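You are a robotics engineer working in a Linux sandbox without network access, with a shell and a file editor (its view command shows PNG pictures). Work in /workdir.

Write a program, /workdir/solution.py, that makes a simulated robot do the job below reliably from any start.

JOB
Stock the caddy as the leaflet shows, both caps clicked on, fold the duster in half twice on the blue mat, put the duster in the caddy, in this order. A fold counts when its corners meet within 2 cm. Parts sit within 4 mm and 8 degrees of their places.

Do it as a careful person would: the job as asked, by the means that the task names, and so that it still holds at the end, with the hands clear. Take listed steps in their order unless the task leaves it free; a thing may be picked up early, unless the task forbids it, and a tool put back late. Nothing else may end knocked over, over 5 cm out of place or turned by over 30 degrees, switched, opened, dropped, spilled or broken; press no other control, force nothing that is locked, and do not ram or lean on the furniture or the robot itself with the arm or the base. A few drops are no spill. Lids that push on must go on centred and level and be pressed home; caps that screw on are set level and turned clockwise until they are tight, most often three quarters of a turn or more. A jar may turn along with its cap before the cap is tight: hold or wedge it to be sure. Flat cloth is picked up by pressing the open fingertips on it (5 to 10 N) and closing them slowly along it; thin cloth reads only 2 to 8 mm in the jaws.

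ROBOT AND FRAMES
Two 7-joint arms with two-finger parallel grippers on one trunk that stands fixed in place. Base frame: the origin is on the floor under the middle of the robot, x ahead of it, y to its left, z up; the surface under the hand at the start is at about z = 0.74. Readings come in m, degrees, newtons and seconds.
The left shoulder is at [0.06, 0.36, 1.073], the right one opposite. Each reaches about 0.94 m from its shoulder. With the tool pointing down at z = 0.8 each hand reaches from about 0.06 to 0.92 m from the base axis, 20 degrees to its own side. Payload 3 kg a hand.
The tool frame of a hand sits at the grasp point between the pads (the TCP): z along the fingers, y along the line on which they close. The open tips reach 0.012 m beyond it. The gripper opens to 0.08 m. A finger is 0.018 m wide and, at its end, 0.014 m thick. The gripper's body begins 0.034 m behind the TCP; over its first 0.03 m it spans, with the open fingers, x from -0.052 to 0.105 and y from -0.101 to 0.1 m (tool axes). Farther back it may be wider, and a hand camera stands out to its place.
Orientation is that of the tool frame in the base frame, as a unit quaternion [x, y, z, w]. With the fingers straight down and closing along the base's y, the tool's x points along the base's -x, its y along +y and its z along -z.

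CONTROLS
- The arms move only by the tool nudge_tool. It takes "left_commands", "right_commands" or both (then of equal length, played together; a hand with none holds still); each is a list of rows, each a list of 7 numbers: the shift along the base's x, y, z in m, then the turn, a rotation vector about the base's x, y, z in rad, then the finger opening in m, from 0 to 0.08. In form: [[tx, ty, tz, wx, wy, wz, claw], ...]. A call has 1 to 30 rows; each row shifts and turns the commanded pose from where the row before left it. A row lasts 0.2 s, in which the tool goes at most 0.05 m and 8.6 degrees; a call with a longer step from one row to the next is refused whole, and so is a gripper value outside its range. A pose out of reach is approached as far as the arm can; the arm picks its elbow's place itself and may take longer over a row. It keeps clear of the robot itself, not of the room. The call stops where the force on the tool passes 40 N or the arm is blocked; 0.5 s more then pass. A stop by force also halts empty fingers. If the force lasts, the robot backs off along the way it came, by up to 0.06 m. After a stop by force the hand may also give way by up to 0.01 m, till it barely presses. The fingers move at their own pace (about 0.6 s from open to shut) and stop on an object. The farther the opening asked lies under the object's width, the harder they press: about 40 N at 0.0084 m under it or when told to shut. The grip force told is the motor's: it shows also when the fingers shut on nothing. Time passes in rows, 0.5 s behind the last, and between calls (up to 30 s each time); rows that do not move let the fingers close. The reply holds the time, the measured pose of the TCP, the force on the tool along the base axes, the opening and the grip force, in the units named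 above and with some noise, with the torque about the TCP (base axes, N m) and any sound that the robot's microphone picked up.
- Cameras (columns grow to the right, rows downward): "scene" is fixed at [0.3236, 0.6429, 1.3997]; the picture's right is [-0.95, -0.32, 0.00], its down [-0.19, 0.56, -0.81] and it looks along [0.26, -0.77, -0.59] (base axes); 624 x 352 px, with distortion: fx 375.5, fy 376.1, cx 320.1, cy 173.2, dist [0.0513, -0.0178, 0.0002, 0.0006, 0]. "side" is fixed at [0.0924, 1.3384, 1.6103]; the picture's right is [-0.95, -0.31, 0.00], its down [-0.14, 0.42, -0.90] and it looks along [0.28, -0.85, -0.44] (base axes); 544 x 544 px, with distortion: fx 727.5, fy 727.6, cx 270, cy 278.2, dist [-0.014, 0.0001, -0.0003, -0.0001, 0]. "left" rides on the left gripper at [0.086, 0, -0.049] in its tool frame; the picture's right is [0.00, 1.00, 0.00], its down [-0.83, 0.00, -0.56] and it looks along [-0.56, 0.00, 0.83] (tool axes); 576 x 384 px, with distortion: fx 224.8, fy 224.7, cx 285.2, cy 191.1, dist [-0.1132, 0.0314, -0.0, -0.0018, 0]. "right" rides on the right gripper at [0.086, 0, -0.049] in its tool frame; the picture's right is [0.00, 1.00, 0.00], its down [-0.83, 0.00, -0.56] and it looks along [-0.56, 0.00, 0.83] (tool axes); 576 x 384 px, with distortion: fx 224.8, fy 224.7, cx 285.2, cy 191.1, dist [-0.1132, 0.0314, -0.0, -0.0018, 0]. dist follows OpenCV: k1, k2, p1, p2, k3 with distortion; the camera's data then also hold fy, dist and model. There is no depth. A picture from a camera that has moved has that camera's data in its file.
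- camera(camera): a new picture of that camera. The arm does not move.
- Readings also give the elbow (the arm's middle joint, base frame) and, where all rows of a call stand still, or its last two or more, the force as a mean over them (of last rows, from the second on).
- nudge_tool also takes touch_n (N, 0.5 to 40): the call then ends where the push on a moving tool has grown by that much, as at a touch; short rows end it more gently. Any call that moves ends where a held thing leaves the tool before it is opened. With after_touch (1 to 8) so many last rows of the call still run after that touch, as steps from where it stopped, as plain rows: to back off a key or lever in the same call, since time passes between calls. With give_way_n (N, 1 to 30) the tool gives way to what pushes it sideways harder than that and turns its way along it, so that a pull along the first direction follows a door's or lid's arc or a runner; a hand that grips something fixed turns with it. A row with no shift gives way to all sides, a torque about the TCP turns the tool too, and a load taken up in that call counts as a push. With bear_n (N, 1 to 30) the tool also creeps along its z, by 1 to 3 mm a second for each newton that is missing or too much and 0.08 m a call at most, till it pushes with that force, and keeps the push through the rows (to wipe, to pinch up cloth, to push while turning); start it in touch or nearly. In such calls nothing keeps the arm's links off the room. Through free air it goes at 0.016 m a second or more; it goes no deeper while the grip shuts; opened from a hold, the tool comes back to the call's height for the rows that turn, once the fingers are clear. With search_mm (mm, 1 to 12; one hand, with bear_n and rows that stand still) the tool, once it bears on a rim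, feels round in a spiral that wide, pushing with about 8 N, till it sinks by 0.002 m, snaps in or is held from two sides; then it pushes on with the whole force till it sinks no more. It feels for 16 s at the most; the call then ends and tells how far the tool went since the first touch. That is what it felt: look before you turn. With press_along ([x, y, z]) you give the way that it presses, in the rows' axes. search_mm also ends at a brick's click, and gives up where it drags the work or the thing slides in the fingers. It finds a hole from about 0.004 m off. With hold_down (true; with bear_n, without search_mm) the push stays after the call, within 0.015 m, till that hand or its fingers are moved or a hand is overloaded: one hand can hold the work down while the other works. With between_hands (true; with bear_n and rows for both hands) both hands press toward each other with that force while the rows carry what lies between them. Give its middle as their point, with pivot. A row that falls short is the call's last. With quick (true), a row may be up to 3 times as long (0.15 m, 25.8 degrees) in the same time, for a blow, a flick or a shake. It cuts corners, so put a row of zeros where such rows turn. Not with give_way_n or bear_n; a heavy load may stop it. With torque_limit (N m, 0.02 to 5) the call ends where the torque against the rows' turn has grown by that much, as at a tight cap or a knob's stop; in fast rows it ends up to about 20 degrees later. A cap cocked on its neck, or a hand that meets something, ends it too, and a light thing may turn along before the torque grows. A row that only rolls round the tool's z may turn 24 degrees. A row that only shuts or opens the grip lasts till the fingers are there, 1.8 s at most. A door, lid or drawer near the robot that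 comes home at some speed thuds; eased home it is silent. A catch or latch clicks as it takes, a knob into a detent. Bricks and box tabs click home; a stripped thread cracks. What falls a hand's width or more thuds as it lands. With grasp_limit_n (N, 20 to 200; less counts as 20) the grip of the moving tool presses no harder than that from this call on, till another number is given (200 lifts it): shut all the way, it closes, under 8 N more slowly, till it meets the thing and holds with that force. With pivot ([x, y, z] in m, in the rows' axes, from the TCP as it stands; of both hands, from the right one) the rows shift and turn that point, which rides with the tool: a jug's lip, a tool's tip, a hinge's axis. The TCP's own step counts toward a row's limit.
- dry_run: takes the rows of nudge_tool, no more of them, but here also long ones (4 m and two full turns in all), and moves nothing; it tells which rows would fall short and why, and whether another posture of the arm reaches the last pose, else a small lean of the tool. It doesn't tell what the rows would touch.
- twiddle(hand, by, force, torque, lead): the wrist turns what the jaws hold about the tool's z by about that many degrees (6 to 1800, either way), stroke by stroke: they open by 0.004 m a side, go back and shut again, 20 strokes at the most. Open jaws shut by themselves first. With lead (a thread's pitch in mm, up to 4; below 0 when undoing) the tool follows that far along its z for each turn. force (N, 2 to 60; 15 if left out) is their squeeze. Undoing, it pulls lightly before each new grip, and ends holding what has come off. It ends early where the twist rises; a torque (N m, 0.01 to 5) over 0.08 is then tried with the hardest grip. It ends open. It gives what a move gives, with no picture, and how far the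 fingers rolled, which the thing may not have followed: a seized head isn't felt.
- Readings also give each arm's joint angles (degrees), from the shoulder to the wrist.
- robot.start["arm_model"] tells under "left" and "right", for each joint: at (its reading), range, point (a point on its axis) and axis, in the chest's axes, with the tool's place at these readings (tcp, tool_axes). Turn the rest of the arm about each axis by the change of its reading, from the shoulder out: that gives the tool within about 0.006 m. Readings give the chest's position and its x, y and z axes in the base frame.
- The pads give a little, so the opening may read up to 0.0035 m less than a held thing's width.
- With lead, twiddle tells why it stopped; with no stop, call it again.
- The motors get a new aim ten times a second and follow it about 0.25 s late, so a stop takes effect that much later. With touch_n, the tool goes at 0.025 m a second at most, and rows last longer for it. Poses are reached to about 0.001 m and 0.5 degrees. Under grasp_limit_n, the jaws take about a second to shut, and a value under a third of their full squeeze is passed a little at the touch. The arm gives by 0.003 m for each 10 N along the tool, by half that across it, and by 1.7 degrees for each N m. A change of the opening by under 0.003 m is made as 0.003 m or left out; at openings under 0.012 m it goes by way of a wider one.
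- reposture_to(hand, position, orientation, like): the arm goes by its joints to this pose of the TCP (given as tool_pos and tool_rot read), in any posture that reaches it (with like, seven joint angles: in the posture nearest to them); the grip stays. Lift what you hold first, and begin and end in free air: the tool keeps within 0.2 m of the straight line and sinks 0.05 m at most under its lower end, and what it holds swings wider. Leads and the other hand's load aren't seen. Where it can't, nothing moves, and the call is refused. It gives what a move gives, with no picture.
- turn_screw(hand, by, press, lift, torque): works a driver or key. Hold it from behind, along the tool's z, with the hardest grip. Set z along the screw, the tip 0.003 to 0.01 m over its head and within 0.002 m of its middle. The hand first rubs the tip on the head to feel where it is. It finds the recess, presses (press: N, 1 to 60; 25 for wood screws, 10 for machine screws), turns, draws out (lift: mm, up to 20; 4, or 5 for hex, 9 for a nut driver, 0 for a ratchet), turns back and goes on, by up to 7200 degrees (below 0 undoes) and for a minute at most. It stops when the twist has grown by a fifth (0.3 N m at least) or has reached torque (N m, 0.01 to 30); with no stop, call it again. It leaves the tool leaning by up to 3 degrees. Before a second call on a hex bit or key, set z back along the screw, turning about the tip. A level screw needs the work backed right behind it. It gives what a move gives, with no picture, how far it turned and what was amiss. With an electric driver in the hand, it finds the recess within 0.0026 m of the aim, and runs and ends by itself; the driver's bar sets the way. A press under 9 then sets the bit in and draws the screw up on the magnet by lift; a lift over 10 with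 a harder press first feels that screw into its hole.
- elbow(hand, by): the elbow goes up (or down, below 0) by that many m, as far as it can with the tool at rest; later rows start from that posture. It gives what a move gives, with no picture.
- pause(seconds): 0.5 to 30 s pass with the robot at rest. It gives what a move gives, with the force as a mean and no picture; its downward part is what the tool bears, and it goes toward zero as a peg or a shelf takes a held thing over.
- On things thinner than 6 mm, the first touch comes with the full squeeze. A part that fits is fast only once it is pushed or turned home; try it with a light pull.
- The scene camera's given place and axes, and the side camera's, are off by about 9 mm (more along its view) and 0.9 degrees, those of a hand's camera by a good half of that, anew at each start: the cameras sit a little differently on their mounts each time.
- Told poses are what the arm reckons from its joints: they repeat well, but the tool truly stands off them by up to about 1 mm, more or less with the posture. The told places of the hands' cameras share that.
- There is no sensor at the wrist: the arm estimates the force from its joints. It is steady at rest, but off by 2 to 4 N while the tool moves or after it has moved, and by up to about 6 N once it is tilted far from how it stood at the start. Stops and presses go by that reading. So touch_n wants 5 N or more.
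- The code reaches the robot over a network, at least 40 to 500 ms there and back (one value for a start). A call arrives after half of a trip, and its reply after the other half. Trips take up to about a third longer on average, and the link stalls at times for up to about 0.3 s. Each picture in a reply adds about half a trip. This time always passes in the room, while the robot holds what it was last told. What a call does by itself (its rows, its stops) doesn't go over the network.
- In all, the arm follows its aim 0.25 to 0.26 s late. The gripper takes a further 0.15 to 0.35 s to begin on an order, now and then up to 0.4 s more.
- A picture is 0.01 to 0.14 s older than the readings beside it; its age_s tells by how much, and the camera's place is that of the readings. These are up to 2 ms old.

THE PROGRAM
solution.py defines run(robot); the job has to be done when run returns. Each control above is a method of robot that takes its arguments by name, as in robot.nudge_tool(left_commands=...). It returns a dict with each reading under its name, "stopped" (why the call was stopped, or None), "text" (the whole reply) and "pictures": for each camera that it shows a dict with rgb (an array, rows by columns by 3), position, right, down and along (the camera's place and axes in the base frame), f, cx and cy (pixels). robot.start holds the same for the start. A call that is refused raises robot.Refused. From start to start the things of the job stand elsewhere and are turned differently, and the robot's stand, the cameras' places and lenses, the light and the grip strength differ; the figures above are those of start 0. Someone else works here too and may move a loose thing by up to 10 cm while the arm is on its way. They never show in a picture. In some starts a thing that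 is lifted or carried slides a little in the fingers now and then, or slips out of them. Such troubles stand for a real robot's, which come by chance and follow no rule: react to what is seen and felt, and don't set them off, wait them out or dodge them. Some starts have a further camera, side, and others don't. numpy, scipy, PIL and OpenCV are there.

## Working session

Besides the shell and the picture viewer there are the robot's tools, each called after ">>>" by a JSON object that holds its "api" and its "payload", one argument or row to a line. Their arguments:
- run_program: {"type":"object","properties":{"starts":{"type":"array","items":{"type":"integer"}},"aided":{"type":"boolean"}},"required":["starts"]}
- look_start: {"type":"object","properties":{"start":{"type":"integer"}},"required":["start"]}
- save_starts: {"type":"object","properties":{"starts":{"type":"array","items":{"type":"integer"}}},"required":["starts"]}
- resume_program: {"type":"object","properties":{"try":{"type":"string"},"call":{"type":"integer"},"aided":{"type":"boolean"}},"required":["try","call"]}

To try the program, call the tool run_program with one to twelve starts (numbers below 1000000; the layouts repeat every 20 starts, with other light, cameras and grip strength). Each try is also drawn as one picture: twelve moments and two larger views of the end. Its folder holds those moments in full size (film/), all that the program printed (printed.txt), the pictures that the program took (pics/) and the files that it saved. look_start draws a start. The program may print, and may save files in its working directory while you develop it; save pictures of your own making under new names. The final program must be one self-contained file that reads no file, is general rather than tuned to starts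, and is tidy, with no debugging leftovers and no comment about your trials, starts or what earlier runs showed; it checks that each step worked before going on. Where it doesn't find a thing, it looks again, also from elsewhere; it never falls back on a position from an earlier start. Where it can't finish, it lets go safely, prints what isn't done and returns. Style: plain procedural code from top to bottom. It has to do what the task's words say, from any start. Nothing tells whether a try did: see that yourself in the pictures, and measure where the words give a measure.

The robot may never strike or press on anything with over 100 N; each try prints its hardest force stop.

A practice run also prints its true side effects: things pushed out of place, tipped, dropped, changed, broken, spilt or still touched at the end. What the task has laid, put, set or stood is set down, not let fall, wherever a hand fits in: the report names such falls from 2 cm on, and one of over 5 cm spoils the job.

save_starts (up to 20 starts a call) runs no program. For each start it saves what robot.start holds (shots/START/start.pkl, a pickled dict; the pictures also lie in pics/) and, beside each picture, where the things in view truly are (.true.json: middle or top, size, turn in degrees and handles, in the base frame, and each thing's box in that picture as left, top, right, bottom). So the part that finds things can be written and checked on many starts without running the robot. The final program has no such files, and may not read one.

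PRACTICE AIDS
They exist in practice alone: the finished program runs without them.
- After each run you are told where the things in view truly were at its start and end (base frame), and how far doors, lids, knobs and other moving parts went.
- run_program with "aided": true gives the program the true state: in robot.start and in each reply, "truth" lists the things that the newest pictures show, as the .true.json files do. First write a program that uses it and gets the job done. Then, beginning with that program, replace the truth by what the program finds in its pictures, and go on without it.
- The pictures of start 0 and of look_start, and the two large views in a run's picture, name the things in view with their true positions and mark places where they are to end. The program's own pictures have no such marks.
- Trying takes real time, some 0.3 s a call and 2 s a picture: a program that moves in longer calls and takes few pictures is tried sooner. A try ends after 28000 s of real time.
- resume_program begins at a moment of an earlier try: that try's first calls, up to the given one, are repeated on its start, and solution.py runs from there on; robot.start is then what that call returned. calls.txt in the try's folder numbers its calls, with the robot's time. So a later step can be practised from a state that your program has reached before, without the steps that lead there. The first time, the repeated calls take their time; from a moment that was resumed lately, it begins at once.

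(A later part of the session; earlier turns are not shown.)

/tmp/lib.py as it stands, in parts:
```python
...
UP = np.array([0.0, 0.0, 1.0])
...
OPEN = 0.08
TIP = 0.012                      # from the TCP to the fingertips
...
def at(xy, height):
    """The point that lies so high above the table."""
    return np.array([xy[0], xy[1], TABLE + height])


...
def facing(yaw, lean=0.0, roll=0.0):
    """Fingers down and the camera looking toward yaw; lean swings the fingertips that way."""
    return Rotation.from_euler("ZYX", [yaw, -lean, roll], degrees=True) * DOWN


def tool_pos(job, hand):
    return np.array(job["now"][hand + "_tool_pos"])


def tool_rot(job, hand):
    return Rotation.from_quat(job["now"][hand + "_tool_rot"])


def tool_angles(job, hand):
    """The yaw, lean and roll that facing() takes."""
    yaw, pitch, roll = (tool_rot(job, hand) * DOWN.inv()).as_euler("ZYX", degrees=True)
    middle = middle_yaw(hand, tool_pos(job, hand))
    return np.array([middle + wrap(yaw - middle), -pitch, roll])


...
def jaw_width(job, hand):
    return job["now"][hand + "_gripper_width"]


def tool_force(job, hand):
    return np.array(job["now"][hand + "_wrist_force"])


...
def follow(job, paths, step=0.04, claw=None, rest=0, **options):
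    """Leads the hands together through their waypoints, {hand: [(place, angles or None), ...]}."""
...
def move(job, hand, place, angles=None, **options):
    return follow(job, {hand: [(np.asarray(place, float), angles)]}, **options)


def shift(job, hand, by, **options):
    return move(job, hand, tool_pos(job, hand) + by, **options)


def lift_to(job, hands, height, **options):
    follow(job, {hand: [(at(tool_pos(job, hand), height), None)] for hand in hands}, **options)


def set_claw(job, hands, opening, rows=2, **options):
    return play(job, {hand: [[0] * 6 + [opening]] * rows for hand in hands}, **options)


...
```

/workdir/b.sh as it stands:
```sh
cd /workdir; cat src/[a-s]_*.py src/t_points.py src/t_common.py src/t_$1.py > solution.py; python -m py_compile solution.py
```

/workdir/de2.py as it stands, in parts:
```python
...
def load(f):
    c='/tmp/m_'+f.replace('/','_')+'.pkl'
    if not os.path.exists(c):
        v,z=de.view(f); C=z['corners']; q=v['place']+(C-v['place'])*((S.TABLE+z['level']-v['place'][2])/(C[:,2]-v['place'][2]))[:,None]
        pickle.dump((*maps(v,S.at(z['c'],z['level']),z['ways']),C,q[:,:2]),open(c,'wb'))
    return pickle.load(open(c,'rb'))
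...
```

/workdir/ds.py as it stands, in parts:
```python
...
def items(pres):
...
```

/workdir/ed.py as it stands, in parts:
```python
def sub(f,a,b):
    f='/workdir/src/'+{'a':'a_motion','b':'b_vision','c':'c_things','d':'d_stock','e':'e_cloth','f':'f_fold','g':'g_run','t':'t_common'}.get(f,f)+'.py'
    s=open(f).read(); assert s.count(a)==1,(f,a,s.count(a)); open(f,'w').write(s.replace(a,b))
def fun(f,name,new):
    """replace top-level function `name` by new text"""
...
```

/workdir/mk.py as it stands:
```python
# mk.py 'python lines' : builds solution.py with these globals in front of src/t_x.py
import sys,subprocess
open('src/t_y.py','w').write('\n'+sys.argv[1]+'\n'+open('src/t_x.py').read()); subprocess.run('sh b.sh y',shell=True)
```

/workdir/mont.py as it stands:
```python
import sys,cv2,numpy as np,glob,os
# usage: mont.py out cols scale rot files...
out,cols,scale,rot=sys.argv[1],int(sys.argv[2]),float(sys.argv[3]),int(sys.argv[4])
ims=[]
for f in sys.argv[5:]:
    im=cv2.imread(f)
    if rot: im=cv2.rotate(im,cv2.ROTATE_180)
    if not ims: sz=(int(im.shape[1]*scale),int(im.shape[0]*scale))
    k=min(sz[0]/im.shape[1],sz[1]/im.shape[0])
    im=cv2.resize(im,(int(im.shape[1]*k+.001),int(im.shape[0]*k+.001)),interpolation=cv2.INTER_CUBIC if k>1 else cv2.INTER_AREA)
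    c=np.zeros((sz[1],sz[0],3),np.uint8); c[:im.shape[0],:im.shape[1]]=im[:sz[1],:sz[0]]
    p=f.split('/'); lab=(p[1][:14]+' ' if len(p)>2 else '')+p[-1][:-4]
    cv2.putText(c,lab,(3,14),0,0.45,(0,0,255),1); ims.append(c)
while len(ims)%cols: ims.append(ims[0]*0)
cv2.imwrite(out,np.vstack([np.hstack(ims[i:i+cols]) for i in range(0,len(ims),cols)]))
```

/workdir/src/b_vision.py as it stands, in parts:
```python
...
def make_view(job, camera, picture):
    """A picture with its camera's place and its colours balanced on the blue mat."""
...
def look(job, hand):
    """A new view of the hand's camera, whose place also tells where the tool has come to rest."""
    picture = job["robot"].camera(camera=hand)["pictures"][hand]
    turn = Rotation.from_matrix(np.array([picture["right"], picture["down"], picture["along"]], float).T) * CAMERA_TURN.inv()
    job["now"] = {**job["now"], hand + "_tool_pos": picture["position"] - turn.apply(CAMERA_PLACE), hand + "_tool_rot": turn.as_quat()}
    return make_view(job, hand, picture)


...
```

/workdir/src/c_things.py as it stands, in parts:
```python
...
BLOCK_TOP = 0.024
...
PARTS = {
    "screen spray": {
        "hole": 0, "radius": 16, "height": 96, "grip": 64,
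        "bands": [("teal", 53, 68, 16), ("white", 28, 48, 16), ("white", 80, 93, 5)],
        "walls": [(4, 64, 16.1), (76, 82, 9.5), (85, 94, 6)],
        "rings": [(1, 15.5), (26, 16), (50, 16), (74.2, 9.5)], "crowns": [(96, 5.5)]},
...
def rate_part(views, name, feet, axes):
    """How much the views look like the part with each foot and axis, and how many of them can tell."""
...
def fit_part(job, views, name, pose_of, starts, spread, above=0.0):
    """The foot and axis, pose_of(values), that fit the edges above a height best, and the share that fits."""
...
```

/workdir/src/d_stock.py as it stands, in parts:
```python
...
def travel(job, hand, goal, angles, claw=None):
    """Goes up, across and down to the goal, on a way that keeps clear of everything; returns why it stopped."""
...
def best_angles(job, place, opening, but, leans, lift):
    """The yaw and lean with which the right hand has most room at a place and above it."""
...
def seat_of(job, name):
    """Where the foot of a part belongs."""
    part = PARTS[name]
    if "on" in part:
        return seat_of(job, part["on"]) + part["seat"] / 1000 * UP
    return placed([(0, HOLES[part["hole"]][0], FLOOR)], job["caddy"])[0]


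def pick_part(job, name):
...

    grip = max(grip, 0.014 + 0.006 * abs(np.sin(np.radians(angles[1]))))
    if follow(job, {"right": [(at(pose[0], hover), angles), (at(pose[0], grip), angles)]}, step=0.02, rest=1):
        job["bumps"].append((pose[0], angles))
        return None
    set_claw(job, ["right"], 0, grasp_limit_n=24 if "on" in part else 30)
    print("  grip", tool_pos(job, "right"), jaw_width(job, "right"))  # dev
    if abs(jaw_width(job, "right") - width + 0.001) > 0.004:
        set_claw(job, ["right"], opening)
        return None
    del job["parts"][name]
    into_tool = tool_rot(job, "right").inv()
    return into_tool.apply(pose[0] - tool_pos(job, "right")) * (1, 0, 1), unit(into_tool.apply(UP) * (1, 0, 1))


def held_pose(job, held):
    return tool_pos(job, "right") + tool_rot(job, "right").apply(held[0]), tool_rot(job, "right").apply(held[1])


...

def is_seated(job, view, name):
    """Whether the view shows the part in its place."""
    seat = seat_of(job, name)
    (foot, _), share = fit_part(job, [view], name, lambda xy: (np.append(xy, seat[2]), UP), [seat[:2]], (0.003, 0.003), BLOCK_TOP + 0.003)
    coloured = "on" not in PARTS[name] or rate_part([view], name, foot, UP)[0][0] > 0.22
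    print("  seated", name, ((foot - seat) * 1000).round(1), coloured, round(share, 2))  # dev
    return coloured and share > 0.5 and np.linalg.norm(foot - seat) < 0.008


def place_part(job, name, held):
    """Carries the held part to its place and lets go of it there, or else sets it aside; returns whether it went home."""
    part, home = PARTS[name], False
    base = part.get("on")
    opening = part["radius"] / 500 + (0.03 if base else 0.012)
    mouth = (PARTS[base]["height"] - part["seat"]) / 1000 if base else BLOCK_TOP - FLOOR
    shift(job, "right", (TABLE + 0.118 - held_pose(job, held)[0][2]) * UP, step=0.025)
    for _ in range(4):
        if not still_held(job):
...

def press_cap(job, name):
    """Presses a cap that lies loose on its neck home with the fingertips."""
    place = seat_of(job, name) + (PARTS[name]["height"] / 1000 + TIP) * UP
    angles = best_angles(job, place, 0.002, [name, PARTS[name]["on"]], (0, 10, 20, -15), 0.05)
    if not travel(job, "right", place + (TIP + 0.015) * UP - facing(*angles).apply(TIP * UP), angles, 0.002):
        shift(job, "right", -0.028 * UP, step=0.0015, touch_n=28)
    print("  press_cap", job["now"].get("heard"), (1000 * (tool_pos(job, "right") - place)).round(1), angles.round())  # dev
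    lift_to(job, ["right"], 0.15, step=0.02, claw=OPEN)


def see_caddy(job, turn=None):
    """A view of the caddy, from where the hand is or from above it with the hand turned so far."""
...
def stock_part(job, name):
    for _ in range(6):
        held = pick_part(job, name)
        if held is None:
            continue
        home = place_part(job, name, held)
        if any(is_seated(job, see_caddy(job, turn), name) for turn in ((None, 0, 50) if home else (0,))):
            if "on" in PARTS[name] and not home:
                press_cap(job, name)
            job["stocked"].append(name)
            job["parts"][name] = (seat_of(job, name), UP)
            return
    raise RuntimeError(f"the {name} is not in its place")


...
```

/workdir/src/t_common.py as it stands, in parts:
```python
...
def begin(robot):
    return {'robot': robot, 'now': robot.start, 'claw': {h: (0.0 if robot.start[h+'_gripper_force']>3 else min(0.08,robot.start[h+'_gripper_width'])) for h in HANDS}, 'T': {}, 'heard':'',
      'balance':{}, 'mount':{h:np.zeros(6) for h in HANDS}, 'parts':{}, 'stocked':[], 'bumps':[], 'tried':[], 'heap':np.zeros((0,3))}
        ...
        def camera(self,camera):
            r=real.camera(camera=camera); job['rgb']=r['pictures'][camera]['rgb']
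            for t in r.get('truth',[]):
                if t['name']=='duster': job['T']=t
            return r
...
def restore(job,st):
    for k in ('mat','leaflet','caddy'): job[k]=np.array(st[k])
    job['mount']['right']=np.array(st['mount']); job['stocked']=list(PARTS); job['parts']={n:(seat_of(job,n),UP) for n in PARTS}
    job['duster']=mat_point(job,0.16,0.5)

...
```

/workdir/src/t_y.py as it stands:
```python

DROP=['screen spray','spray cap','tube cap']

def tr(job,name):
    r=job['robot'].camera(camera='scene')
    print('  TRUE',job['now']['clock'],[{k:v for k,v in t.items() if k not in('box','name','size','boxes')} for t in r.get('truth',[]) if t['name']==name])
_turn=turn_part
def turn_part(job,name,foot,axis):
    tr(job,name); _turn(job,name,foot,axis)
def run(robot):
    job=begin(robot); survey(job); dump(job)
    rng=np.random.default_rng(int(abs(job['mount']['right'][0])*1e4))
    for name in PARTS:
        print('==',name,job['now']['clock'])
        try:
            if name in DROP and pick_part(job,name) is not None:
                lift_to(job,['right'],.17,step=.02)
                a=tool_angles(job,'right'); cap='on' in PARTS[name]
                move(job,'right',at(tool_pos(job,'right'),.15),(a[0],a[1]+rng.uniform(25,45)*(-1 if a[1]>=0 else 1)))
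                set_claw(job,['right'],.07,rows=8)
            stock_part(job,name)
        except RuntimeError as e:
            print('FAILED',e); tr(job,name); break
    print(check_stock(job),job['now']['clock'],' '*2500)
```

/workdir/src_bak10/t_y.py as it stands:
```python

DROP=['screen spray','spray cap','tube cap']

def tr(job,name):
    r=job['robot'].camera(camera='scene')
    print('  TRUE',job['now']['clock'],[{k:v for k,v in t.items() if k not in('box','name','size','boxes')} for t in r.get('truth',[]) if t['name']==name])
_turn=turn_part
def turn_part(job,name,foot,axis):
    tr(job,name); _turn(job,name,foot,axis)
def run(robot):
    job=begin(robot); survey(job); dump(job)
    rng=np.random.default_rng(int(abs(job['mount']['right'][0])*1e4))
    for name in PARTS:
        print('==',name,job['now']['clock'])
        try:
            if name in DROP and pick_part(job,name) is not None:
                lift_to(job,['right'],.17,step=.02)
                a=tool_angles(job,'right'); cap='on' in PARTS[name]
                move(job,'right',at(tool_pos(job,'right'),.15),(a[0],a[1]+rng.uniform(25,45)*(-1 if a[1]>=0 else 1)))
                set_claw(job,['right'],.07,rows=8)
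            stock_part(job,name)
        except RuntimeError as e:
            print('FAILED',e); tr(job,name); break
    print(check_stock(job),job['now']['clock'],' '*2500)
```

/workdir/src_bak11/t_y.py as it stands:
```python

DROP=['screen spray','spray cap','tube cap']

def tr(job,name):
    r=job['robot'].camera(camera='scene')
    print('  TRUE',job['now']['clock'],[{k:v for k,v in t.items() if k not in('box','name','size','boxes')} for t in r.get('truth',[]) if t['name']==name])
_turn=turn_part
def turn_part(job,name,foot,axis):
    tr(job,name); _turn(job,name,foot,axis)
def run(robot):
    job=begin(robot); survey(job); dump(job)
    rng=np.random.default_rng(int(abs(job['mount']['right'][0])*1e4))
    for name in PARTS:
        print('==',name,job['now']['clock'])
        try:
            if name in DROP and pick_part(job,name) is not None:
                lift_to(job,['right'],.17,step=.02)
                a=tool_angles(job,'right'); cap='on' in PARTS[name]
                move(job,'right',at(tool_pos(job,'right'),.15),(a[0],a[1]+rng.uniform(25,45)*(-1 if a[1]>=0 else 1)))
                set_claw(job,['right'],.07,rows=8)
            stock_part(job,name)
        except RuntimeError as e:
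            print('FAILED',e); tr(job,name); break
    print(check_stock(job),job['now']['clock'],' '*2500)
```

```bash
cd /workdir && cat ed.py; grep -h STATE runs/*start314/printed.txt runs/*start34/printed.txt runs/*start94/printed.txt runs/*start414/printed.txt runs/*start434/printed.txt 2>/dev/null | head -3; python - <<'E'
from ed import *
fun('d','is_seated','''def is_seated(job, view, name):
    """Whether the view shows the part in its place."""
    seat = seat_of(job, name)
    (foot, _), share = fit_part(job, [view], name, lambda xy: (np.append(xy, seat[2]), UP), [seat[:2]], (0.003, 0.003), BLOCK_TOP + 0.003)
    (rating,), (sight,) = rate_part([view], name, foot, UP)
    coloured = rating >= 0.2 * (1 if "on" in PARTS[name] else sight)
    print("  seated", name, ((foot - seat) * 1000).round(1), coloured, round(share, 2), round(rating, 2))  # dev
    return coloured and share > 0.5 and np.linalg.norm(foot - seat) < 0.008
''')
fun('d','press_cap','''def press_cap(job, name):
    """Presses a cap that lies loose on its neck home with the fingertips."""
    top = seat_of(job, name) + PARTS[name]["height"] / 1000 * UP
    angles = best_angles(job, top + TIP * UP, 0.002, [name, PARTS[name]["on"]], (0, 10, 20, -15), 0.05)
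    if not travel(job, "right", top + 0.02 * UP - facing(*angles).apply(TIP * UP), angles, 0.002):
        shift(job, "right", -0.033 * UP, step=0.0015, touch_n=28)
    print("  press_cap", job["now"].get("heard"), (1000 * (tool_pos(job, "right") - top)).round(1), angles.round())  # dev
    lift_to(job, ["right"], 0.15, step=0.02, claw=OPEN)
''')
sub('d','''        if any(is_seated(job, see_caddy(job, turn), name) for turn in ((None, 0, 50) if home else (0,))):''',
'''        over_seat = np.linalg.norm((tool_pos(job, "right") - seat_of(job, name))[:2]) < 0.015
        if over_seat and any(is_seated(job, see_caddy(job, turn), name) for turn in ((None, 0, 50) if home else (None,))):''')
E
cat > src/t_x.py <<'E'

def tr(job,tag):
    r=job['robot'].camera(camera='right')
    print(tag,job['now']['clock'],job['now'].get('heard'),tool_pos(job,'right'),tool_force(job,'right'),jaw_width(job,'right'),job['now']['right_gripper_force'],[(t['name'][:8],t.get('middle') or t.get('top')) for t in r.get('truth',[]) if t['name'] in('screen spray','spray cap')])
def run(robot):
    job=begin(robot); tr(job,'start')
    set_claw(job,['right'],.055); tr(job,'open')
    move(job, "right", at(tool_pos(job, "right"), .135), step=0.02, rest=1); tr(job,'up')
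    set_claw(job,['right'],.0); tr(job,'shut')
    set_claw(job,['right'],.055); tr(job,'open')
E
python mk.py ""
```

```text
def sub(f,a,b):
    f='/workdir/src/'+{'a':'a_motion','b':'b_vision','c':'c_things','d':'d_stock','e':'e_cloth','f':'f_fold','g':'g_run','t':'t_common'}.get(f,f)+'.py'
    s=open(f).read(); assert s.count(a)==1,(f,a,s.count(a)); open(f,'w').write(s.replace(a,b))
def fun(f,name,new):
    """replace top-level function `name` by new text"""
    import re
    f='/workdir/src/'+{'a':'a_motion','b':'b_vision','c':'c_things','d':'d_stock','e':'e_cloth','f':'f_fold','g':'g_run','t':'t_common'}.get(f,f)+'.py'
    s=open(f).read(); a=s.index('def '+name+'(' if s.startswith('def '+name+'(') else '\ndef '+name+'(')+1
    m=re.search(r'\n+(?=[^\s])',s[a:]); b=a+m.start() if m else len(s)
    new=new.strip('\n')
    s=s[:a]+new+(s[b:] or '\n') if new else s[:a]+s[b:].lstrip('\n')
    open(f,'w').write(s)
STATE {'mat': [0.4, -0.5664, 0.0], 'leaflet': [0.847, -0.1789, 8.7], 'caddy': [0.66202, -0.43344, 6.12301], 'mount': [-2.0327, -1.1693, -2.9499, 0.0133, 0.2041, -0.1724]}
STATE {'mat': [0.4, -0.5656, 0.0], 'leaflet': [0.8467, -0.1786, 8.92], 'caddy': [0.66176, -0.43376, 6.37192], 'mount': [1.9983, 2.8141, -12.0332, -0.1652, 0.2773, -0.1093]}
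```

>>> {"api": "resume_program", "payload": {
  "try": "081_start454",
  "call": 41,
  "aided": true
}}

```text
start 454: the program ran to its end; ended at 86 s after 9 calls; force stops 0; side effects: none; picture: runs/082_start454/film.png
truly, at the start (base frame, m): screen spray middle [0.881, -0.48, 0.788], turned -41.0 degrees; swab tube middle [0.788, -0.363, 0.775], turned 90.0 degrees; dusting brush middle [0.678, -0.147, 0.777], turned -46.0 degrees; key cleaner middle [0.766, -0.323, 0.78], turned -81.0 degrees; spray cap middle [0.728, -0.246, 0.753], turned -173.0 degrees; tube cap middle [0.643, -0.257, 0.748], turned 23.0 degrees; duster middle [0.658, -0.018, 0.756], its own corners [[0.614, -0.026, 0.741], [0.667, -0.084, 0.741], [0.71, -0.117, 0.744], [0.706, 0.1, 0.743]], 31% lying open; blue mat top [0.747, -0.207, 0.74], turned -90.0 degrees; caddy top [0.538, -0.447, 0.744], turned -84.0 degrees; caddy middle [0.57, -0.444, 0.752], turned -84.0 degrees; postal box lid flap middle [0.602, 0.25, 0.741], turned to 0.0 degrees (shut 90.0, open 0.0); keyboard middle [0.29, -0.758, 1.044], turned -180.0 degrees; postal box right lid wing middle [0.49, 0.344, 0.741], turned to 0.0 degrees (shut 90.0, open 0.0)
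truly, at the end (base frame, m): screen spray middle [0.646, -0.414, 0.779], turned 11.0 degrees; swab tube middle [0.788, -0.363, 0.775], turned 90.0 degrees; dusting brush middle [0.678, -0.147, 0.777], turned -46.0 degrees; key cleaner middle [0.766, -0.323, 0.78], turned -81.0 degrees; spray cap middle [0.654, -0.452, 0.779], turned -169.0 degrees; tube cap middle [0.643, -0.257, 0.748], turned 23.0 degrees; duster middle [0.658, -0.018, 0.756], its own corners [[0.614, -0.026, 0.741], [0.667, -0.084, 0.741], [0.71, -0.117, 0.744], [0.706, 0.1, 0.743]], 31% lying open; blue mat top [0.747, -0.207, 0.74], turned -90.0 degrees; caddy top [0.538, -0.447, 0.744], turned -84.0 degrees; caddy middle [0.57, -0.444, 0.752], turned -84.0 degrees; caddy leaflet middle [0.941, -0.163, 0.873], turned -82.0 degrees; postal box right lid wing middle [0.49, 0.344, 0.741], turned to 0.0 degrees (shut 90.0, open 0.0); postal box right back ear middle [0.48, 0.45, 0.741], turned to 0.0 degrees (shut 90.0, open 0.0); postal box lid middle [0.602, 0.347, 0.741], turned to 0.0 degrees (shut 90.0, open 0.0); postal box lid flap middle [0.602, 0.25, 0.741], turned to 0.0 degrees (shut 90.0, open 0.0); postal box back wall middle [0.602, 0.449, 0.741], turned to -0.0 degrees (shut 90.0, open 0.0)
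truly, parts that move: postal box lid flap turns from 90 (shut) to 0 (open) degrees: 0 at the start, 0 to 0 on the way, 0 at the end; postal box right lid wing turns from 90 (shut) to 0 (open) degrees: 0 at the start, 0 to 0 on the way, 0 at the end; postal box right back ear turns from 90 (shut) to 0 (open) degrees: 0 at the start, 0 to 0 on the way, 0 at the end; postal box lid turns from 90 (shut) to 0 (open) degrees: 0 at the start, 0 to 0 on the way, 0 at the end; postal box back wall turns from 90 (shut) to 0 (open) degrees: -0 at the start, -0 to -0 on the way, -0 at the end
start 77.6 snap [ 0.6545 -0.3682  0.8348] [-0.3  0.7 -0.7] 0.0244 21.7 [('screen s', None), ('spray ca', None)]
open 79.1 None [ 0.6546 -0.3682  0.8346] [-0.2 -0.8 -0.5] 0.0554 0.1 [('screen s', None), ('spray ca', None)]
up 80.7 None [ 0.6541 -0.3679  0.8753] [-0.5 -1.4 -0.9] 0.0554 0.1 [('screen s', None), ('spray ca', None)]
shut 83.9 None [ 0.6542 -0.368   0.8758] [-0.5 -1.3 -0.1] 0.0 0.9 [('screen s', None), ('spray ca', None)]
open 85.7 None [ 0.6542 -0.368   0.8758] [-0.4 -1.3 -0.2] 0.0554 0.1 [('screen s', None), ('spray ca', None)]
```

```bash
cd /workdir && ls runs/082_start454/pics/*right.png && python mont.py v/a.png 3 1 0 $(ls runs/082_start454/pics/*right.png | tail -5)
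```

```text
runs/082_start454/pics/054_right.png
runs/082_start454/pics/056_right.png
runs/082_start454/pics/058_right.png
runs/082_start454/pics/061_right.png
runs/082_start454/pics/063_right.png
```

View /workdir/v/a.png

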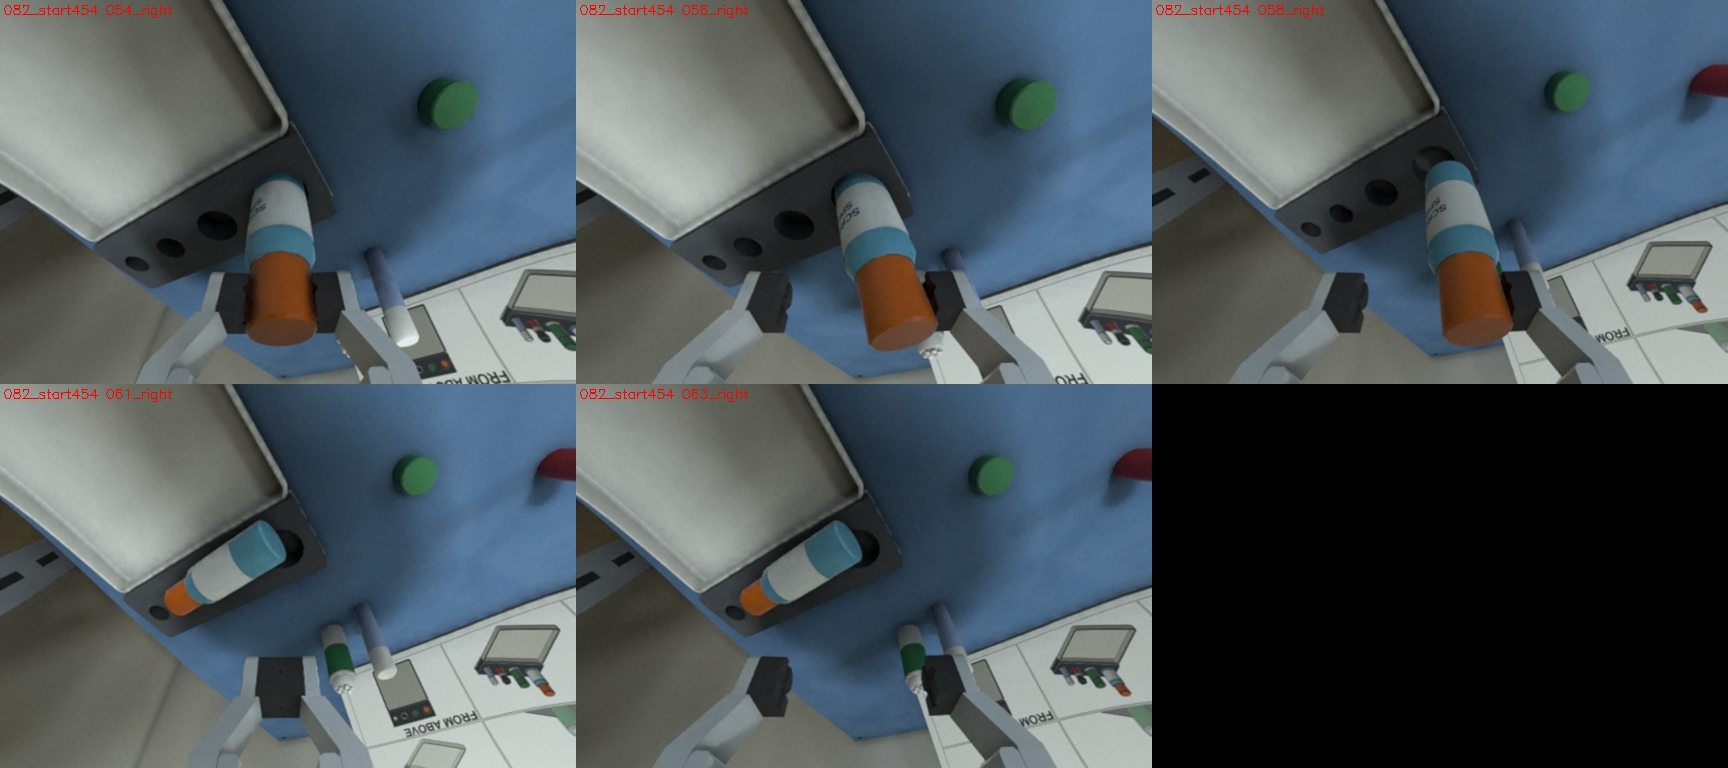

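```bash
cd /workdir && python - <<'E'
import json,glob
j=json.load(open(sorted(glob.glob('shots/*/pics/*scene.true.json'))[0])); j=j if isinstance(j,list) else j.get('truth',j); print([t for t in j if 'cap' in t['name']][:1])
E
cat > src/t_x.py <<'E'

def tr(job,tag):
    r=job['robot'].camera(camera='right')
    print(tag,job['now'].get('heard'),tool_pos(job,'right'),tool_force(job,'right'),jaw_width(job,'right'),[[v for k,v in t.items() if isinstance(v,list) and len(v)==3][0] for t in r.get('truth',[]) if t['name'] in('spray cap',)])
def run(robot):
    job=begin(robot); tr(job,'start')
    set_claw(job,['right'],.055); tr(job,'open')
    for k in range(3):
        shift(job,'right',-.002*UP,step=.002,rest=1); tr(job,'down')
    move(job, "right", at(tool_pos(job, "right"), .135), step=0.02, rest=1); tr(job,'up')
    print(' '*0)
E
python mk.py ""
```

```text
Traceback (most recent call last):
  File "<stdin>", line 2, in <module>
TypeError: string indices must be integers, not 'str'
```

>>> {"api": "resume_program", "payload": {
  "try": "081_start454",
  "call": 41,
  "aided": true
}}

```text
start 454: the program ran to its end; ended at 85 s after 11 calls; force stops 0; side effects: ck cap is still touched; picture: runs/083_start454/film.png
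truly, at the start (base frame, m): screen spray middle [0.881, -0.48, 0.788], turned -41.0 degrees; swab tube middle [0.788, -0.363, 0.775], turned 90.0 degrees; dusting brush middle [0.678, -0.147, 0.777], turned -46.0 degrees; key cleaner middle [0.766, -0.323, 0.78], turned -81.0 degrees; spray cap middle [0.728, -0.246, 0.753], turned -173.0 degrees; tube cap middle [0.643, -0.257, 0.748], turned 23.0 degrees; duster middle [0.658, -0.018, 0.756], its own corners [[0.614, -0.026, 0.741], [0.667, -0.084, 0.741], [0.71, -0.117, 0.744], [0.706, 0.1, 0.743]], 31% lying open; blue mat top [0.747, -0.207, 0.74], turned -90.0 degrees; caddy top [0.538, -0.447, 0.744], turned -84.0 degrees; caddy middle [0.57, -0.444, 0.752], turned -84.0 degrees; postal box lid flap middle [0.602, 0.25, 0.741], turned to 0.0 degrees (shut 90.0, open 0.0); keyboard middle [0.29, -0.758, 1.044], turned -180.0 degrees; postal box right lid wing middle [0.49, 0.344, 0.741], turned to 0.0 degrees (shut 90.0, open 0.0)
truly, at the end (base frame, m): screen spray middle [0.66, -0.354, 0.812], turned -42.0 degrees; swab tube middle [0.788, -0.363, 0.775], turned 90.0 degrees; dusting brush middle [0.678, -0.147, 0.777], turned -46.0 degrees; key cleaner middle [0.766, -0.323, 0.78], turned -81.0 degrees; spray cap middle [0.66, -0.355, 0.851], turned -177.0 degrees; tube cap middle [0.643, -0.257, 0.748], turned 23.0 degrees; duster middle [0.658, -0.018, 0.756], its own corners [[0.614, -0.026, 0.741], [0.667, -0.084, 0.741], [0.71, -0.117, 0.744], [0.706, 0.1, 0.743]], 31% lying open; blue mat top [0.747, -0.207, 0.74], turned -90.0 degrees; caddy top [0.538, -0.447, 0.744], turned -84.0 degrees; caddy middle [0.57, -0.444, 0.752], turned -84.0 degrees; caddy leaflet middle [0.941, -0.163,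 0.873], turned -82.0 degrees; postal box right lid wing middle [0.49, 0.344, 0.741], turned to 0.0 degrees (shut 90.0, open 0.0); postal box right back ear middle [0.48, 0.45, 0.741], turned to 0.0 degrees (shut 90.0, open 0.0); postal box lid middle [0.602, 0.347, 0.741], turned to 0.0 degrees (shut 90.0, open 0.0); postal box lid flap middle [0.602, 0.25, 0.741], turned to 0.0 degrees (shut 90.0, open 0.0); postal box back wall middle [0.602, 0.449, 0.741], turned to -0.0 degrees (shut 90.0, open 0.0)
truly, parts that move: postal box lid flap turns from 90 (shut) to 0 (open) degrees: 0 at the start, 0 to 0 on the way, 0 at the end; postal box right lid wing turns from 90 (shut) to 0 (open) degrees: 0 at the start, 0 to 0 on the way, 0 at the end; postal box right back ear turns from 90 (shut) to 0 (open) degrees: 0 at the start, 0 to 0 on the way, 0 at the end; postal box lid turns from 90 (shut) to 0 (open) degrees: 0 at the start, 0 to 0 on the way, 0 at the end; postal box back wall turns from 90 (shut) to 0 (open) degrees: -0 at the start, -0 to -0 on the way, -0 at the end
start snap [ 0.6545 -0.3682  0.8348] [-0.3  0.7 -0.7] 0.0244 [[0.655, -0.369, 0.831]]
open None [ 0.6546 -0.3682  0.8346] [-0.2 -0.8 -0.5] 0.0554 [[0.66, -0.356, 0.833]]
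down None [ 0.6542 -0.3682  0.8337] [-0.2 -0.6  1.8] 0.0554 [[0.66, -0.356, 0.832]]
down None [ 0.6545 -0.3679  0.8335] [-0.2 -0.3  4.2] 0.0556 [[0.66, -0.356, 0.832]]
down None [ 0.6552 -0.3671  0.8331] [0.1 0.5 8.1] 0.0556 [[0.661, -0.355, 0.832]]
up None [ 0.6543 -0.3681  0.8712] [0.1 0.  0.5] 0.0554 [[0.66, -0.355, 0.851]]
```

```bash
cd /workdir && cat > src/t_x.py <<'E'

def tr(job,tag):
    r=job['robot'].camera(camera='right')
    print(tag,job['now'].get('heard'),tool_force(job,'right'),jaw_width(job,'right'),[[v for k,v in t.items() if isinstance(v,list) and len(v)==3][0] for t in r.get('truth',[]) if t['name'] in('spray cap','caddy')][::2])
def run(robot):
    job=begin(robot); tr(job,'start'); p=tool_pos(job,'right'); a=tool_angles(job,'right')
    set_claw(job,['right'],.036); tr(job,'open')
    for tag,by,turn in (('twist',(0,0,0),25),('twist-',(0,0,0),-25),('x+',(.008,0,0),0),('x-',(-.008,0,0),0),('y',(0,.006,0),0),('y-',(0,-.012,0),0)):
        move(job,'right',p+tool_rot(job,'right').apply(by),a+(turn,0,0),step=.004,rest=1); move(job,'right',p,a,step=.004,rest=1); tr(job,tag)
    set_claw(job,['right'],.0,grasp_limit_n=20); set_claw(job,['right'],.055); tr(job,'reshut')
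    set_claw(job,['right'],.08); tr(job,'wide')
E
python mk.py ""
```

```text
(no output)
```

>>> {"api": "resume_program", "payload": {
  "try": "081_start454",
  "call": 41,
  "aided": true
}}

```text
start 454: the program ran to its end; ended at 102 s after 26 calls; force stops 0; side effects: none; picture: runs/084_start454/film.png
truly, at the start (base frame, m): screen spray middle [0.881, -0.48, 0.788], turned -41.0 degrees; swab tube middle [0.788, -0.363, 0.775], turned 90.0 degrees; dusting brush middle [0.678, -0.147, 0.777], turned -46.0 degrees; key cleaner middle [0.766, -0.323, 0.78], turned -81.0 degrees; spray cap middle [0.728, -0.246, 0.753], turned -173.0 degrees; tube cap middle [0.643, -0.257, 0.748], turned 23.0 degrees; duster middle [0.658, -0.018, 0.756], its own corners [[0.614, -0.026, 0.741], [0.667, -0.084, 0.741], [0.71, -0.117, 0.744], [0.706, 0.1, 0.743]], 31% lying open; blue mat top [0.747, -0.207, 0.74], turned -90.0 degrees; caddy top [0.538, -0.447, 0.744], turned -84.0 degrees; caddy middle [0.57, -0.444, 0.752], turned -84.0 degrees; postal box lid flap middle [0.602, 0.25, 0.741], turned to 0.0 degrees (shut 90.0, open 0.0); keyboard middle [0.29, -0.758, 1.044], turned -180.0 degrees; postal box right lid wing middle [0.49, 0.344, 0.741], turned to 0.0 degrees (shut 90.0, open 0.0)
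truly, at the end (base frame, m): screen spray middle [0.655, -0.369, 0.792], turned -41.0 degrees; swab tube middle [0.788, -0.363, 0.775], turned 90.0 degrees; dusting brush middle [0.678, -0.147, 0.777], turned -46.0 degrees; key cleaner middle [0.766, -0.323, 0.78], turned -81.0 degrees; spray cap middle [0.655, -0.369, 0.831], turned -176.0 degrees; tube cap middle [0.643, -0.257, 0.748], turned 23.0 degrees; duster middle [0.658, -0.018, 0.756], its own corners [[0.614, -0.026, 0.741], [0.667, -0.084, 0.741], [0.71, -0.117, 0.744], [0.706, 0.1, 0.743]], 31% lying open; blue mat top [0.747, -0.207, 0.74], turned -90.0 degrees; caddy top [0.538, -0.447, 0.744], turned -84.0 degrees; caddy middle [0.57, -0.444, 0.752], turned -84.0 degrees; caddy leaflet middle [0.941, -0.163, 0.873], turned -82.0 degrees; postal box right lid wing middle [0.49, 0.344, 0.741], turned to 0.0 degrees (shut 90.0, open 0.0); postal box right back ear middle [0.48, 0.45, 0.741], turned to 0.0 degrees (shut 90.0, open 0.0); postal box lid middle [0.602, 0.347, 0.741], turned to 0.0 degrees (shut 90.0, open 0.0); postal box lid flap middle [0.602, 0.25, 0.741], turned to 0.0 degrees (shut 90.0, open 0.0); postal box back wall middle [0.602, 0.449, 0.741], turned to -0.0 degrees (shut 90.0, open 0.0)
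truly, parts that move: postal box lid flap turns from 90 (shut) to 0 (open) degrees: 0 at the start, 0 to 0 on the way, 0 at the end; postal box right lid wing turns from 90 (shut) to 0 (open) degrees: 0 at the start, 0 to 0 on the way, 0 at the end; postal box right back ear turns from 90 (shut) to 0 (open) degrees: 0 at the start, 0 to 0 on the way, 0 at the end; postal box lid turns from 90 (shut) to 0 (open) degrees: 0 at the start, 0 to 0 on the way, 0 at the end; postal box back wall turns from 90 (shut) to 0 (open) degrees: -0 at the start, -0 to -0 on the way, -0 at the end
start snap [-0.3  0.7 -0.7] 0.0244 [[0.655, -0.369, 0.831], [0.57, -0.444, 0.752]]
open None [ 0.  -0.5  0. ] 0.0364 [[0.657, -0.364, 0.832], [0.57, -0.444, 0.752]]
twist None [ 0.  -1.8 -0.2] 0.0364 [[0.657, -0.364, 0.832], [0.57, -0.444, 0.752]]
twist- None [ 0.5 -2.  -0.7] 0.0364 [[0.657, -0.364, 0.832], [0.57, -0.444, 0.752]]
x+ None [-0.2 -1.2 -0.4] 0.0364 [[0.654, -0.368, 0.831], [0.57, -0.444, 0.752]]
x- None [ 0.4 -2.1  0. ] 0.0364 [[0.654, -0.368, 0.831], [0.57, -0.444, 0.752]]
y None [-0.5 -2.   0.1] 0.0364 [[0.654, -0.368, 0.831], [0.57, -0.444, 0.752]]
y- None [ 0.2 -1.8 -0.5] 0.0364 [[0.654, -0.368, 0.831], [0.57, -0.444, 0.752]]
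reshut None [ 0.3 -1.7  0. ] 0.0546 [[0.655, -0.369, 0.831], [0.57, -0.444, 0.752]]
wide None [ 0.3 -1.8  0. ] 0.0798 [[0.655, -0.369, 0.831], [0.57, -0.444, 0.752]]
```

```bash
cd /workdir && python - <<'E'
from ed import *
sub('d','''def place_part(job, name, held):''','''def free_cap(job, name, opening):
    """A thin cap may stay caught on a pad of the open fingers; they wipe it off sideways."""
    place, across = tool_pos(job, "right"), tool_rot(job, "right").apply((0.008, 0, 0))
    for _ in range(3):
        if is_seated(job, look(job, "right"), name):
            break
        follow(job, {"right": [(place + k * across, None) for k in (0, 1, -1, 0)]}, step=0.003, claw=opening - 0.018)
        set_claw(job, ["right"], opening)


def place_part(job, name, held):''')
sub('d','''    set_claw(job, ["right"], opening)
    move(job, "right", at(tool_pos(job, "right"), max(0.135''','''    set_claw(job, ["right"], opening)
    if base and home:
        free_cap(job, name, opening)
    move(job, "right", at(tool_pos(job, "right"), max(0.135''')
E
cat > src/t_x.py <<'E'

def tr(job,tag):
    r=job['robot'].camera(camera='right')
    print(tag,job['now'].get('heard'),tool_force(job,'right'),jaw_width(job,'right'),[[v for k,v in t.items() if isinstance(v,list) and len(v)==3][0] for t in r.get('truth',[]) if t['name'] in('spray cap','caddy')][::2])
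_push_home, _place_part = push_home, place_part
def push_home(job, name, held, seat):
    if name != 'tube cap': return _push_home(job, name, held, seat)
    job['heard']=''
    shift(job, "right", -(held_pose(job, held)[0][2] - seat[2] - 0.004) * UP, step=0.0025, touch_n=5); print('  loose', job['heard'])
    return True
def place_part(job, name, held):
    return _place_part(job, name, held) and name != 'tube cap'
def run(robot):
    job=begin(robot); restore(job,{'mat': [0.4, -0.5656, 0.0], 'leaflet': [0.8467, -0.1786, 8.92], 'caddy': [0.6613, -0.4329, 6.446], 'mount': [1.518, 0.228, 6.774, -0.066, -0.518, -0.138]})
    job['stocked']=['screen spray']; del job['parts']['spray cap']
    for n,p in {'swab tube':(.7871,-.3607),'tube cap':(.6417,-.2554),'dusting brush':(.6764,-.1455),'key cleaner':(.7651,-.3214)}.items(): job['parts'][n]=(at(p,0),UP)
    set_claw(job,['right'],.055); free_cap(job,'spray cap',.055); tr(job,'freed')
    lift_to(job,['right'],.135,step=.02); job['stocked'].append('spray cap'); job['parts']['spray cap']=(seat_of(job,'spray cap'),UP)
    for n in ('swab tube','tube cap'): stock_part(job,n)
E
python mk.py ""; grep -n "balance" src/b_vision.py
```

```text
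18:    """A picture with its camera's place and its colours balanced on the blue mat."""
25:        job["balance"][camera] = (np.median(tint[bluish], axis=0) - TINTS["blue"][:2], np.median(light[bluish]))
26:    cast, mat_light = job["balance"].get(camera, (0.0, np.median(light)))
```

>>> {"api": "resume_program", "payload": {
  "try": "081_start454",
  "call": 41,
  "aided": true
}}

```text
start 454: the program ran to its end; ended at 139 s after 35 calls; force stops 0; side effects: none; picture: runs/085_start454/film.png
truly, at the start (base frame, m): screen spray middle [0.881, -0.48, 0.788], turned -41.0 degrees; swab tube middle [0.788, -0.363, 0.775], turned 90.0 degrees; dusting brush middle [0.678, -0.147, 0.777], turned -46.0 degrees; key cleaner middle [0.766, -0.323, 0.78], turned -81.0 degrees; spray cap middle [0.728, -0.246, 0.753], turned -173.0 degrees; tube cap middle [0.643, -0.257, 0.748], turned 23.0 degrees; duster middle [0.658, -0.018, 0.756], its own corners [[0.614, -0.026, 0.741], [0.667, -0.084, 0.741], [0.71, -0.117, 0.744], [0.706, 0.1, 0.743]], 31% lying open; blue mat top [0.747, -0.207, 0.74], turned -90.0 degrees; caddy top [0.538, -0.447, 0.744], turned -84.0 degrees; caddy middle [0.57, -0.444, 0.752], turned -84.0 degrees; postal box lid flap middle [0.602, 0.25, 0.741], turned to 0.0 degrees (shut 90.0, open 0.0); keyboard middle [0.29, -0.758, 1.044], turned -180.0 degrees; postal box right lid wing middle [0.49, 0.344, 0.741], turned to 0.0 degrees (shut 90.0, open 0.0)
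truly, at the end (base frame, m): screen spray middle [0.655, -0.367, 0.792], turned -41.0 degrees; swab tube middle [0.661, -0.419, 0.779], turned 47.0 degrees; dusting brush middle [0.678, -0.147, 0.777], turned -46.0 degrees; key cleaner middle [0.766, -0.323, 0.78], turned -81.0 degrees; spray cap middle [0.655, -0.367, 0.831], turned -176.0 degrees; tube cap middle [0.661, -0.419, 0.815], turned 173.0 degrees; duster middle [0.658, -0.018, 0.756], its own corners [[0.614, -0.026, 0.741], [0.667, -0.084, 0.741], [0.71, -0.117, 0.744], [0.706, 0.1, 0.743]], 31% lying open; blue mat top [0.747, -0.207, 0.74], turned -90.0 degrees; caddy top [0.538, -0.447, 0.744], turned -84.0 degrees; caddy middle [0.57, -0.444, 0.752], turned -84.0 degrees; caddy leaflet middle [0.941, -0.163, 0.873], turned -82.0 degrees; postal box right lid wing middle [0.49, 0.344, 0.741], turned to 0.0 degrees (shut 90.0, open 0.0); postal box right back ear middle [0.48, 0.45, 0.741], turned to 0.0 degrees (shut 90.0, open 0.0); postal box lid middle [0.602, 0.347, 0.741], turned to 0.0 degrees (shut 90.0, open 0.0); postal box lid flap middle [0.602, 0.25, 0.741], turned to 0.0 degrees (shut 90.0, open 0.0); postal box back wall middle [0.602, 0.449, 0.741], turned to -0.0 degrees (shut 90.0, open 0.0)
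truly, parts that move: postal box lid flap turns from 90 (shut) to 0 (open) degrees: 0 at the start, 0 to 0 on the way, 0 at the end; postal box right lid wing turns from 90 (shut) to 0 (open) degrees: 0 at the start, 0 to 0 on the way, 0 at the end; postal box right back ear turns from 90 (shut) to 0 (open) degrees: 0 at the start, 0 to 0 on the way, 0 at the end; postal box lid turns from 90 (shut) to 0 (open) degrees: 0 at the start, 0 to 0 on the way, 0 at the end; postal box back wall turns from 90 (shut) to 0 (open) degrees: -0 at the start, -0 to -0 on the way, -0 at the end
  seated spray cap [-4.  -0.3  0. ] False 0.32 0.01
  seated spray cap [2.3 1.  0. ] True 0.77 0.29
freed None [ 0.  -1.2  1.1] 0.0554 [[0.655, -0.367, 0.831], [0.57, -0.444, 0.752]]
hover swab tube [-38. -15.] [ 0.7876 -0.3608  0.74  ] 0.83
  grip [ 0.7872 -0.3618  0.7941] 0.0252
  held 0.96 0.96 [-0.3  0.5 -0.6] [0.2 0.  0. ]
caddy sought [ 0.61592724 -0.42894862  9.10978717] 0.22058823529411764
  over -81.0 [ 0.6613 -0.4328  6.4526]
  touch 0.0008  [0.5 0.2 0.8]
  seated swab tube [0.3 0.9 0. ] True 0.94 0.68
hover tube cap [-65.   0.] [ 0.6427 -0.2554  0.74  ] 0.88
  grip [ 0.643  -0.2556  0.7538] 0.0265
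  held 1.0 1.0 [ 1.   0.3 -0.4] [-0.1 -0.   0. ]
  over 84.0 [ 0.6609 -0.4326  6.3393]
  loose 
  seated tube cap [1.  1.6 0. ] True 0.63 0.21
  seated tube cap [0.7 0.7 0. ] True 0.9 0.46
NOTE 137.6 {'heard': 'snap'}
  press_cap snap [ 3.1 -0.  11.2] [69.  0.]
```

```bash
cd /workdir && sed -n 1,60p src/b_vision.py && cat > t15.py <<'E'
import glob,json,cv2,numpy as np, solution as S
from scipy.spatial.transform import Rotation as R
for d in ('082','085'):
  job={'now':{},'balance':{},'mount':{'right':np.zeros(6)}}
  S.restore(job,{'mat': [0.4, -0.5656, 0.0], 'leaflet': [0.8467, -0.1786, 8.92], 'caddy': [0.6613, -0.4329, 6.446], 'mount': [1.518, 0.228, 6.774, -0.066, -0.518, -0.138]})
  for f in ['runs/081_start454/pics/000_right.png']+sorted(glob.glob(f'runs/{d}_start454/pics/*right.png')):
    j=json.load(open(f[:-3]+'json')); j['rgb']=cv2.imread(f)[:,:,::-1]
    y=np.array(j['right']); z=.83*np.array(j['along'])-.56*np.array(j['down']); rot=R.from_matrix(np.array([np.cross(y,z),y,z]).T)
    job['now']={'right_tool_pos':np.array(j['position'])-rot.apply(S.CAMERA_PLACE),'right_tool_rot':rot.as_quat(),'right_gripper_width':.055}
    v=S.make_view(job,'right',j)
    for n in ('spray cap','tube cap'):
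        if np.linalg.norm(job['now']['right_tool_pos']-S.seat_of(job,n))<.03:
            print(f,n,S.rate_part([v],n,S.seat_of(job,n)+np.outer((0,-.013,.013),y),S.UP))
E
python t15.py
```

```text
# ---------------------------------------------------------------- pictures

CAMERA_PLACE = np.array([0.086, 0.0, -0.0487])   # of a hand's camera, in the tool frame
CAMERA_TURN = Rotation.from_euler("ZYX", [90, 0, -34.23], degrees=True)

# log(red / green) and log(blue / green) of each colour, and how far each may stray
TINTS = {
    "blue": (-0.25, 0.20, 0.08, 0.08), "grey": (0.02, -0.05, 0.10, 0.12),
    "teal": (-0.48, 0.08, 0.17, 0.09), "lilac": (-0.14, 0.19, 0.06, 0.09),
    "green": (-0.70, -0.43, 0.27, 0.18), "red": (1.05, 0.08, 0.45, 0.22),
    "orange": (0.68, -0.90, 0.22, 0.40),
}


def make_view(job, camera, picture):
    """A picture with its camera's place and its colours balanced on the blue mat."""
    rgb = picture["rgb"].astype(np.float32)
    logs = np.log(cv2.GaussianBlur(rgb, (0, 0), 1.0) + 4)
    tint = logs[..., ::2] - logs[..., 1:2]
    light = logs.mean(axis=2)
    bluish = (tint[..., 0] < -0.12) & (tint[..., 1] > 0.08)
    if bluish.mean() > 0.04:
        job["balance"][camera] = (np.median(tint[bluish], axis=0) - TINTS["blue"][:2], np.median(light[bluish]))
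    cast, mat_light = job["balance"].get(camera, (0.0, np.median(light)))
    tint = (tint - cast).astype(np.float32)
    light = light - mat_light
    masks = {name: 1 / (1 + (((tint[..., 0] - a) / da) ** 2 + ((tint[..., 1] - b) / db) ** 2) ** 2)
             for name, (a, b, da, db) in TINTS.items()}
    masks["white"] = masks["grey"] * np.clip((light + 0.45) / 0.4, 0, 1)
    masks["dark"] = masks["grey"] * np.clip(-light / 0.25, 0, 1)
    masks["yellow"] = (np.clip((-0.3 - tint[..., 1]) / 0.2, 0, 1) * (tint[..., 0] > -0.05)
                       * (tint[..., 0] < 0.05 - 0.3 * tint[..., 1]))
    masks["black"] = np.clip((-0.35 - light) / 0.3, 0, 1) * (np.abs(tint - (0.1, -0.05)).max(axis=2) < 0.22)
    masks["edge"] = cv2.GaussianBlur(np.minimum(ndimage.gaussian_gradient_magnitude(light, 1.0) / 0.03, 1), (0, 0), 1.5)
    told = {"place": np.array(picture["position"], float),
            "axes": np.array([picture["right"], picture["down"], picture["along"]], float)}
    lens = np.array([[picture["f"], 0, picture["cx"]], [0, picture.get("fy", picture["f"]), picture["cy"]], [0, 0, 1]])
    view = {"told": told, "lens": lens, "dist": np.array(picture.get("dist", np.zeros(5)), float),
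            "smooth": cv2.GaussianBlur(rgb, (0, 0), 0.7), "tint": tint, "light": light, "masks": masks}
    view = mounted(view, job["mount"][camera])
    masks["seen"] = clear_of_fingers(job, camera, view)
    return view


def mounted(view, mount):
    """The view with its camera shifted (mm) and turned (degrees) on its mount."""
    told = view["told"]
    return {**view, "place": told["place"] + mount[:3] / 1000 @ told["axes"],
            "axes": Rotation.from_rotvec(mount[3:], degrees=True).as_matrix() @ told["axes"]}


def clear_of_fingers(job, hand, view):
    """1 where the hand's own fingers are not in its camera's way."""
    clear = np.ones(view["light"].shape, np.float32)
    half = jaw_width(job, hand) / 2
    for side in (-1, 1):
        finger = [(x, side * (half + y), z) for x in (-0.011, 0.011)
                  for y, z in ((-0.001, 0.014), (0.016, 0.014), (0.03, -0.04), (-0.001, -0.04))]
runs/082_start454/pics/054_right.png spray cap (array([0.26436043, 0.01992568, 0.03175152]), array([1., 1., 1.]))
runs/082_start454/pics/056_right.png spray cap (array([0.01498017, 0.00041753, 0.27634487]), array([1., 1., 1.]))
runs/085_start454/pics/055_right.png spray cap (array([0.01600988, 0.000384  , 0.26875249]), array([1., 1., 1.]))
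runs/085_start454/pics/059_right.png spray cap (array([0.29981458, 0.01073159, 0.107407  ]), array([1., 1., 1.]))
runs/085_start454/pics/060_right.png spray cap (array([0.3026306 , 0.01049292, 0.11459327]), array([1., 1., 1.]))
runs/085_start454/pics/070_right.png tube cap (array([0.08956701, 0.013153  , 0.02598834]), array([1., 1., 1.]))
runs/085_start454/pics/090_right.png tube cap (array([0.20257717, 0.08747865, 0.03668768]), array([1., 1., 1.]))
```

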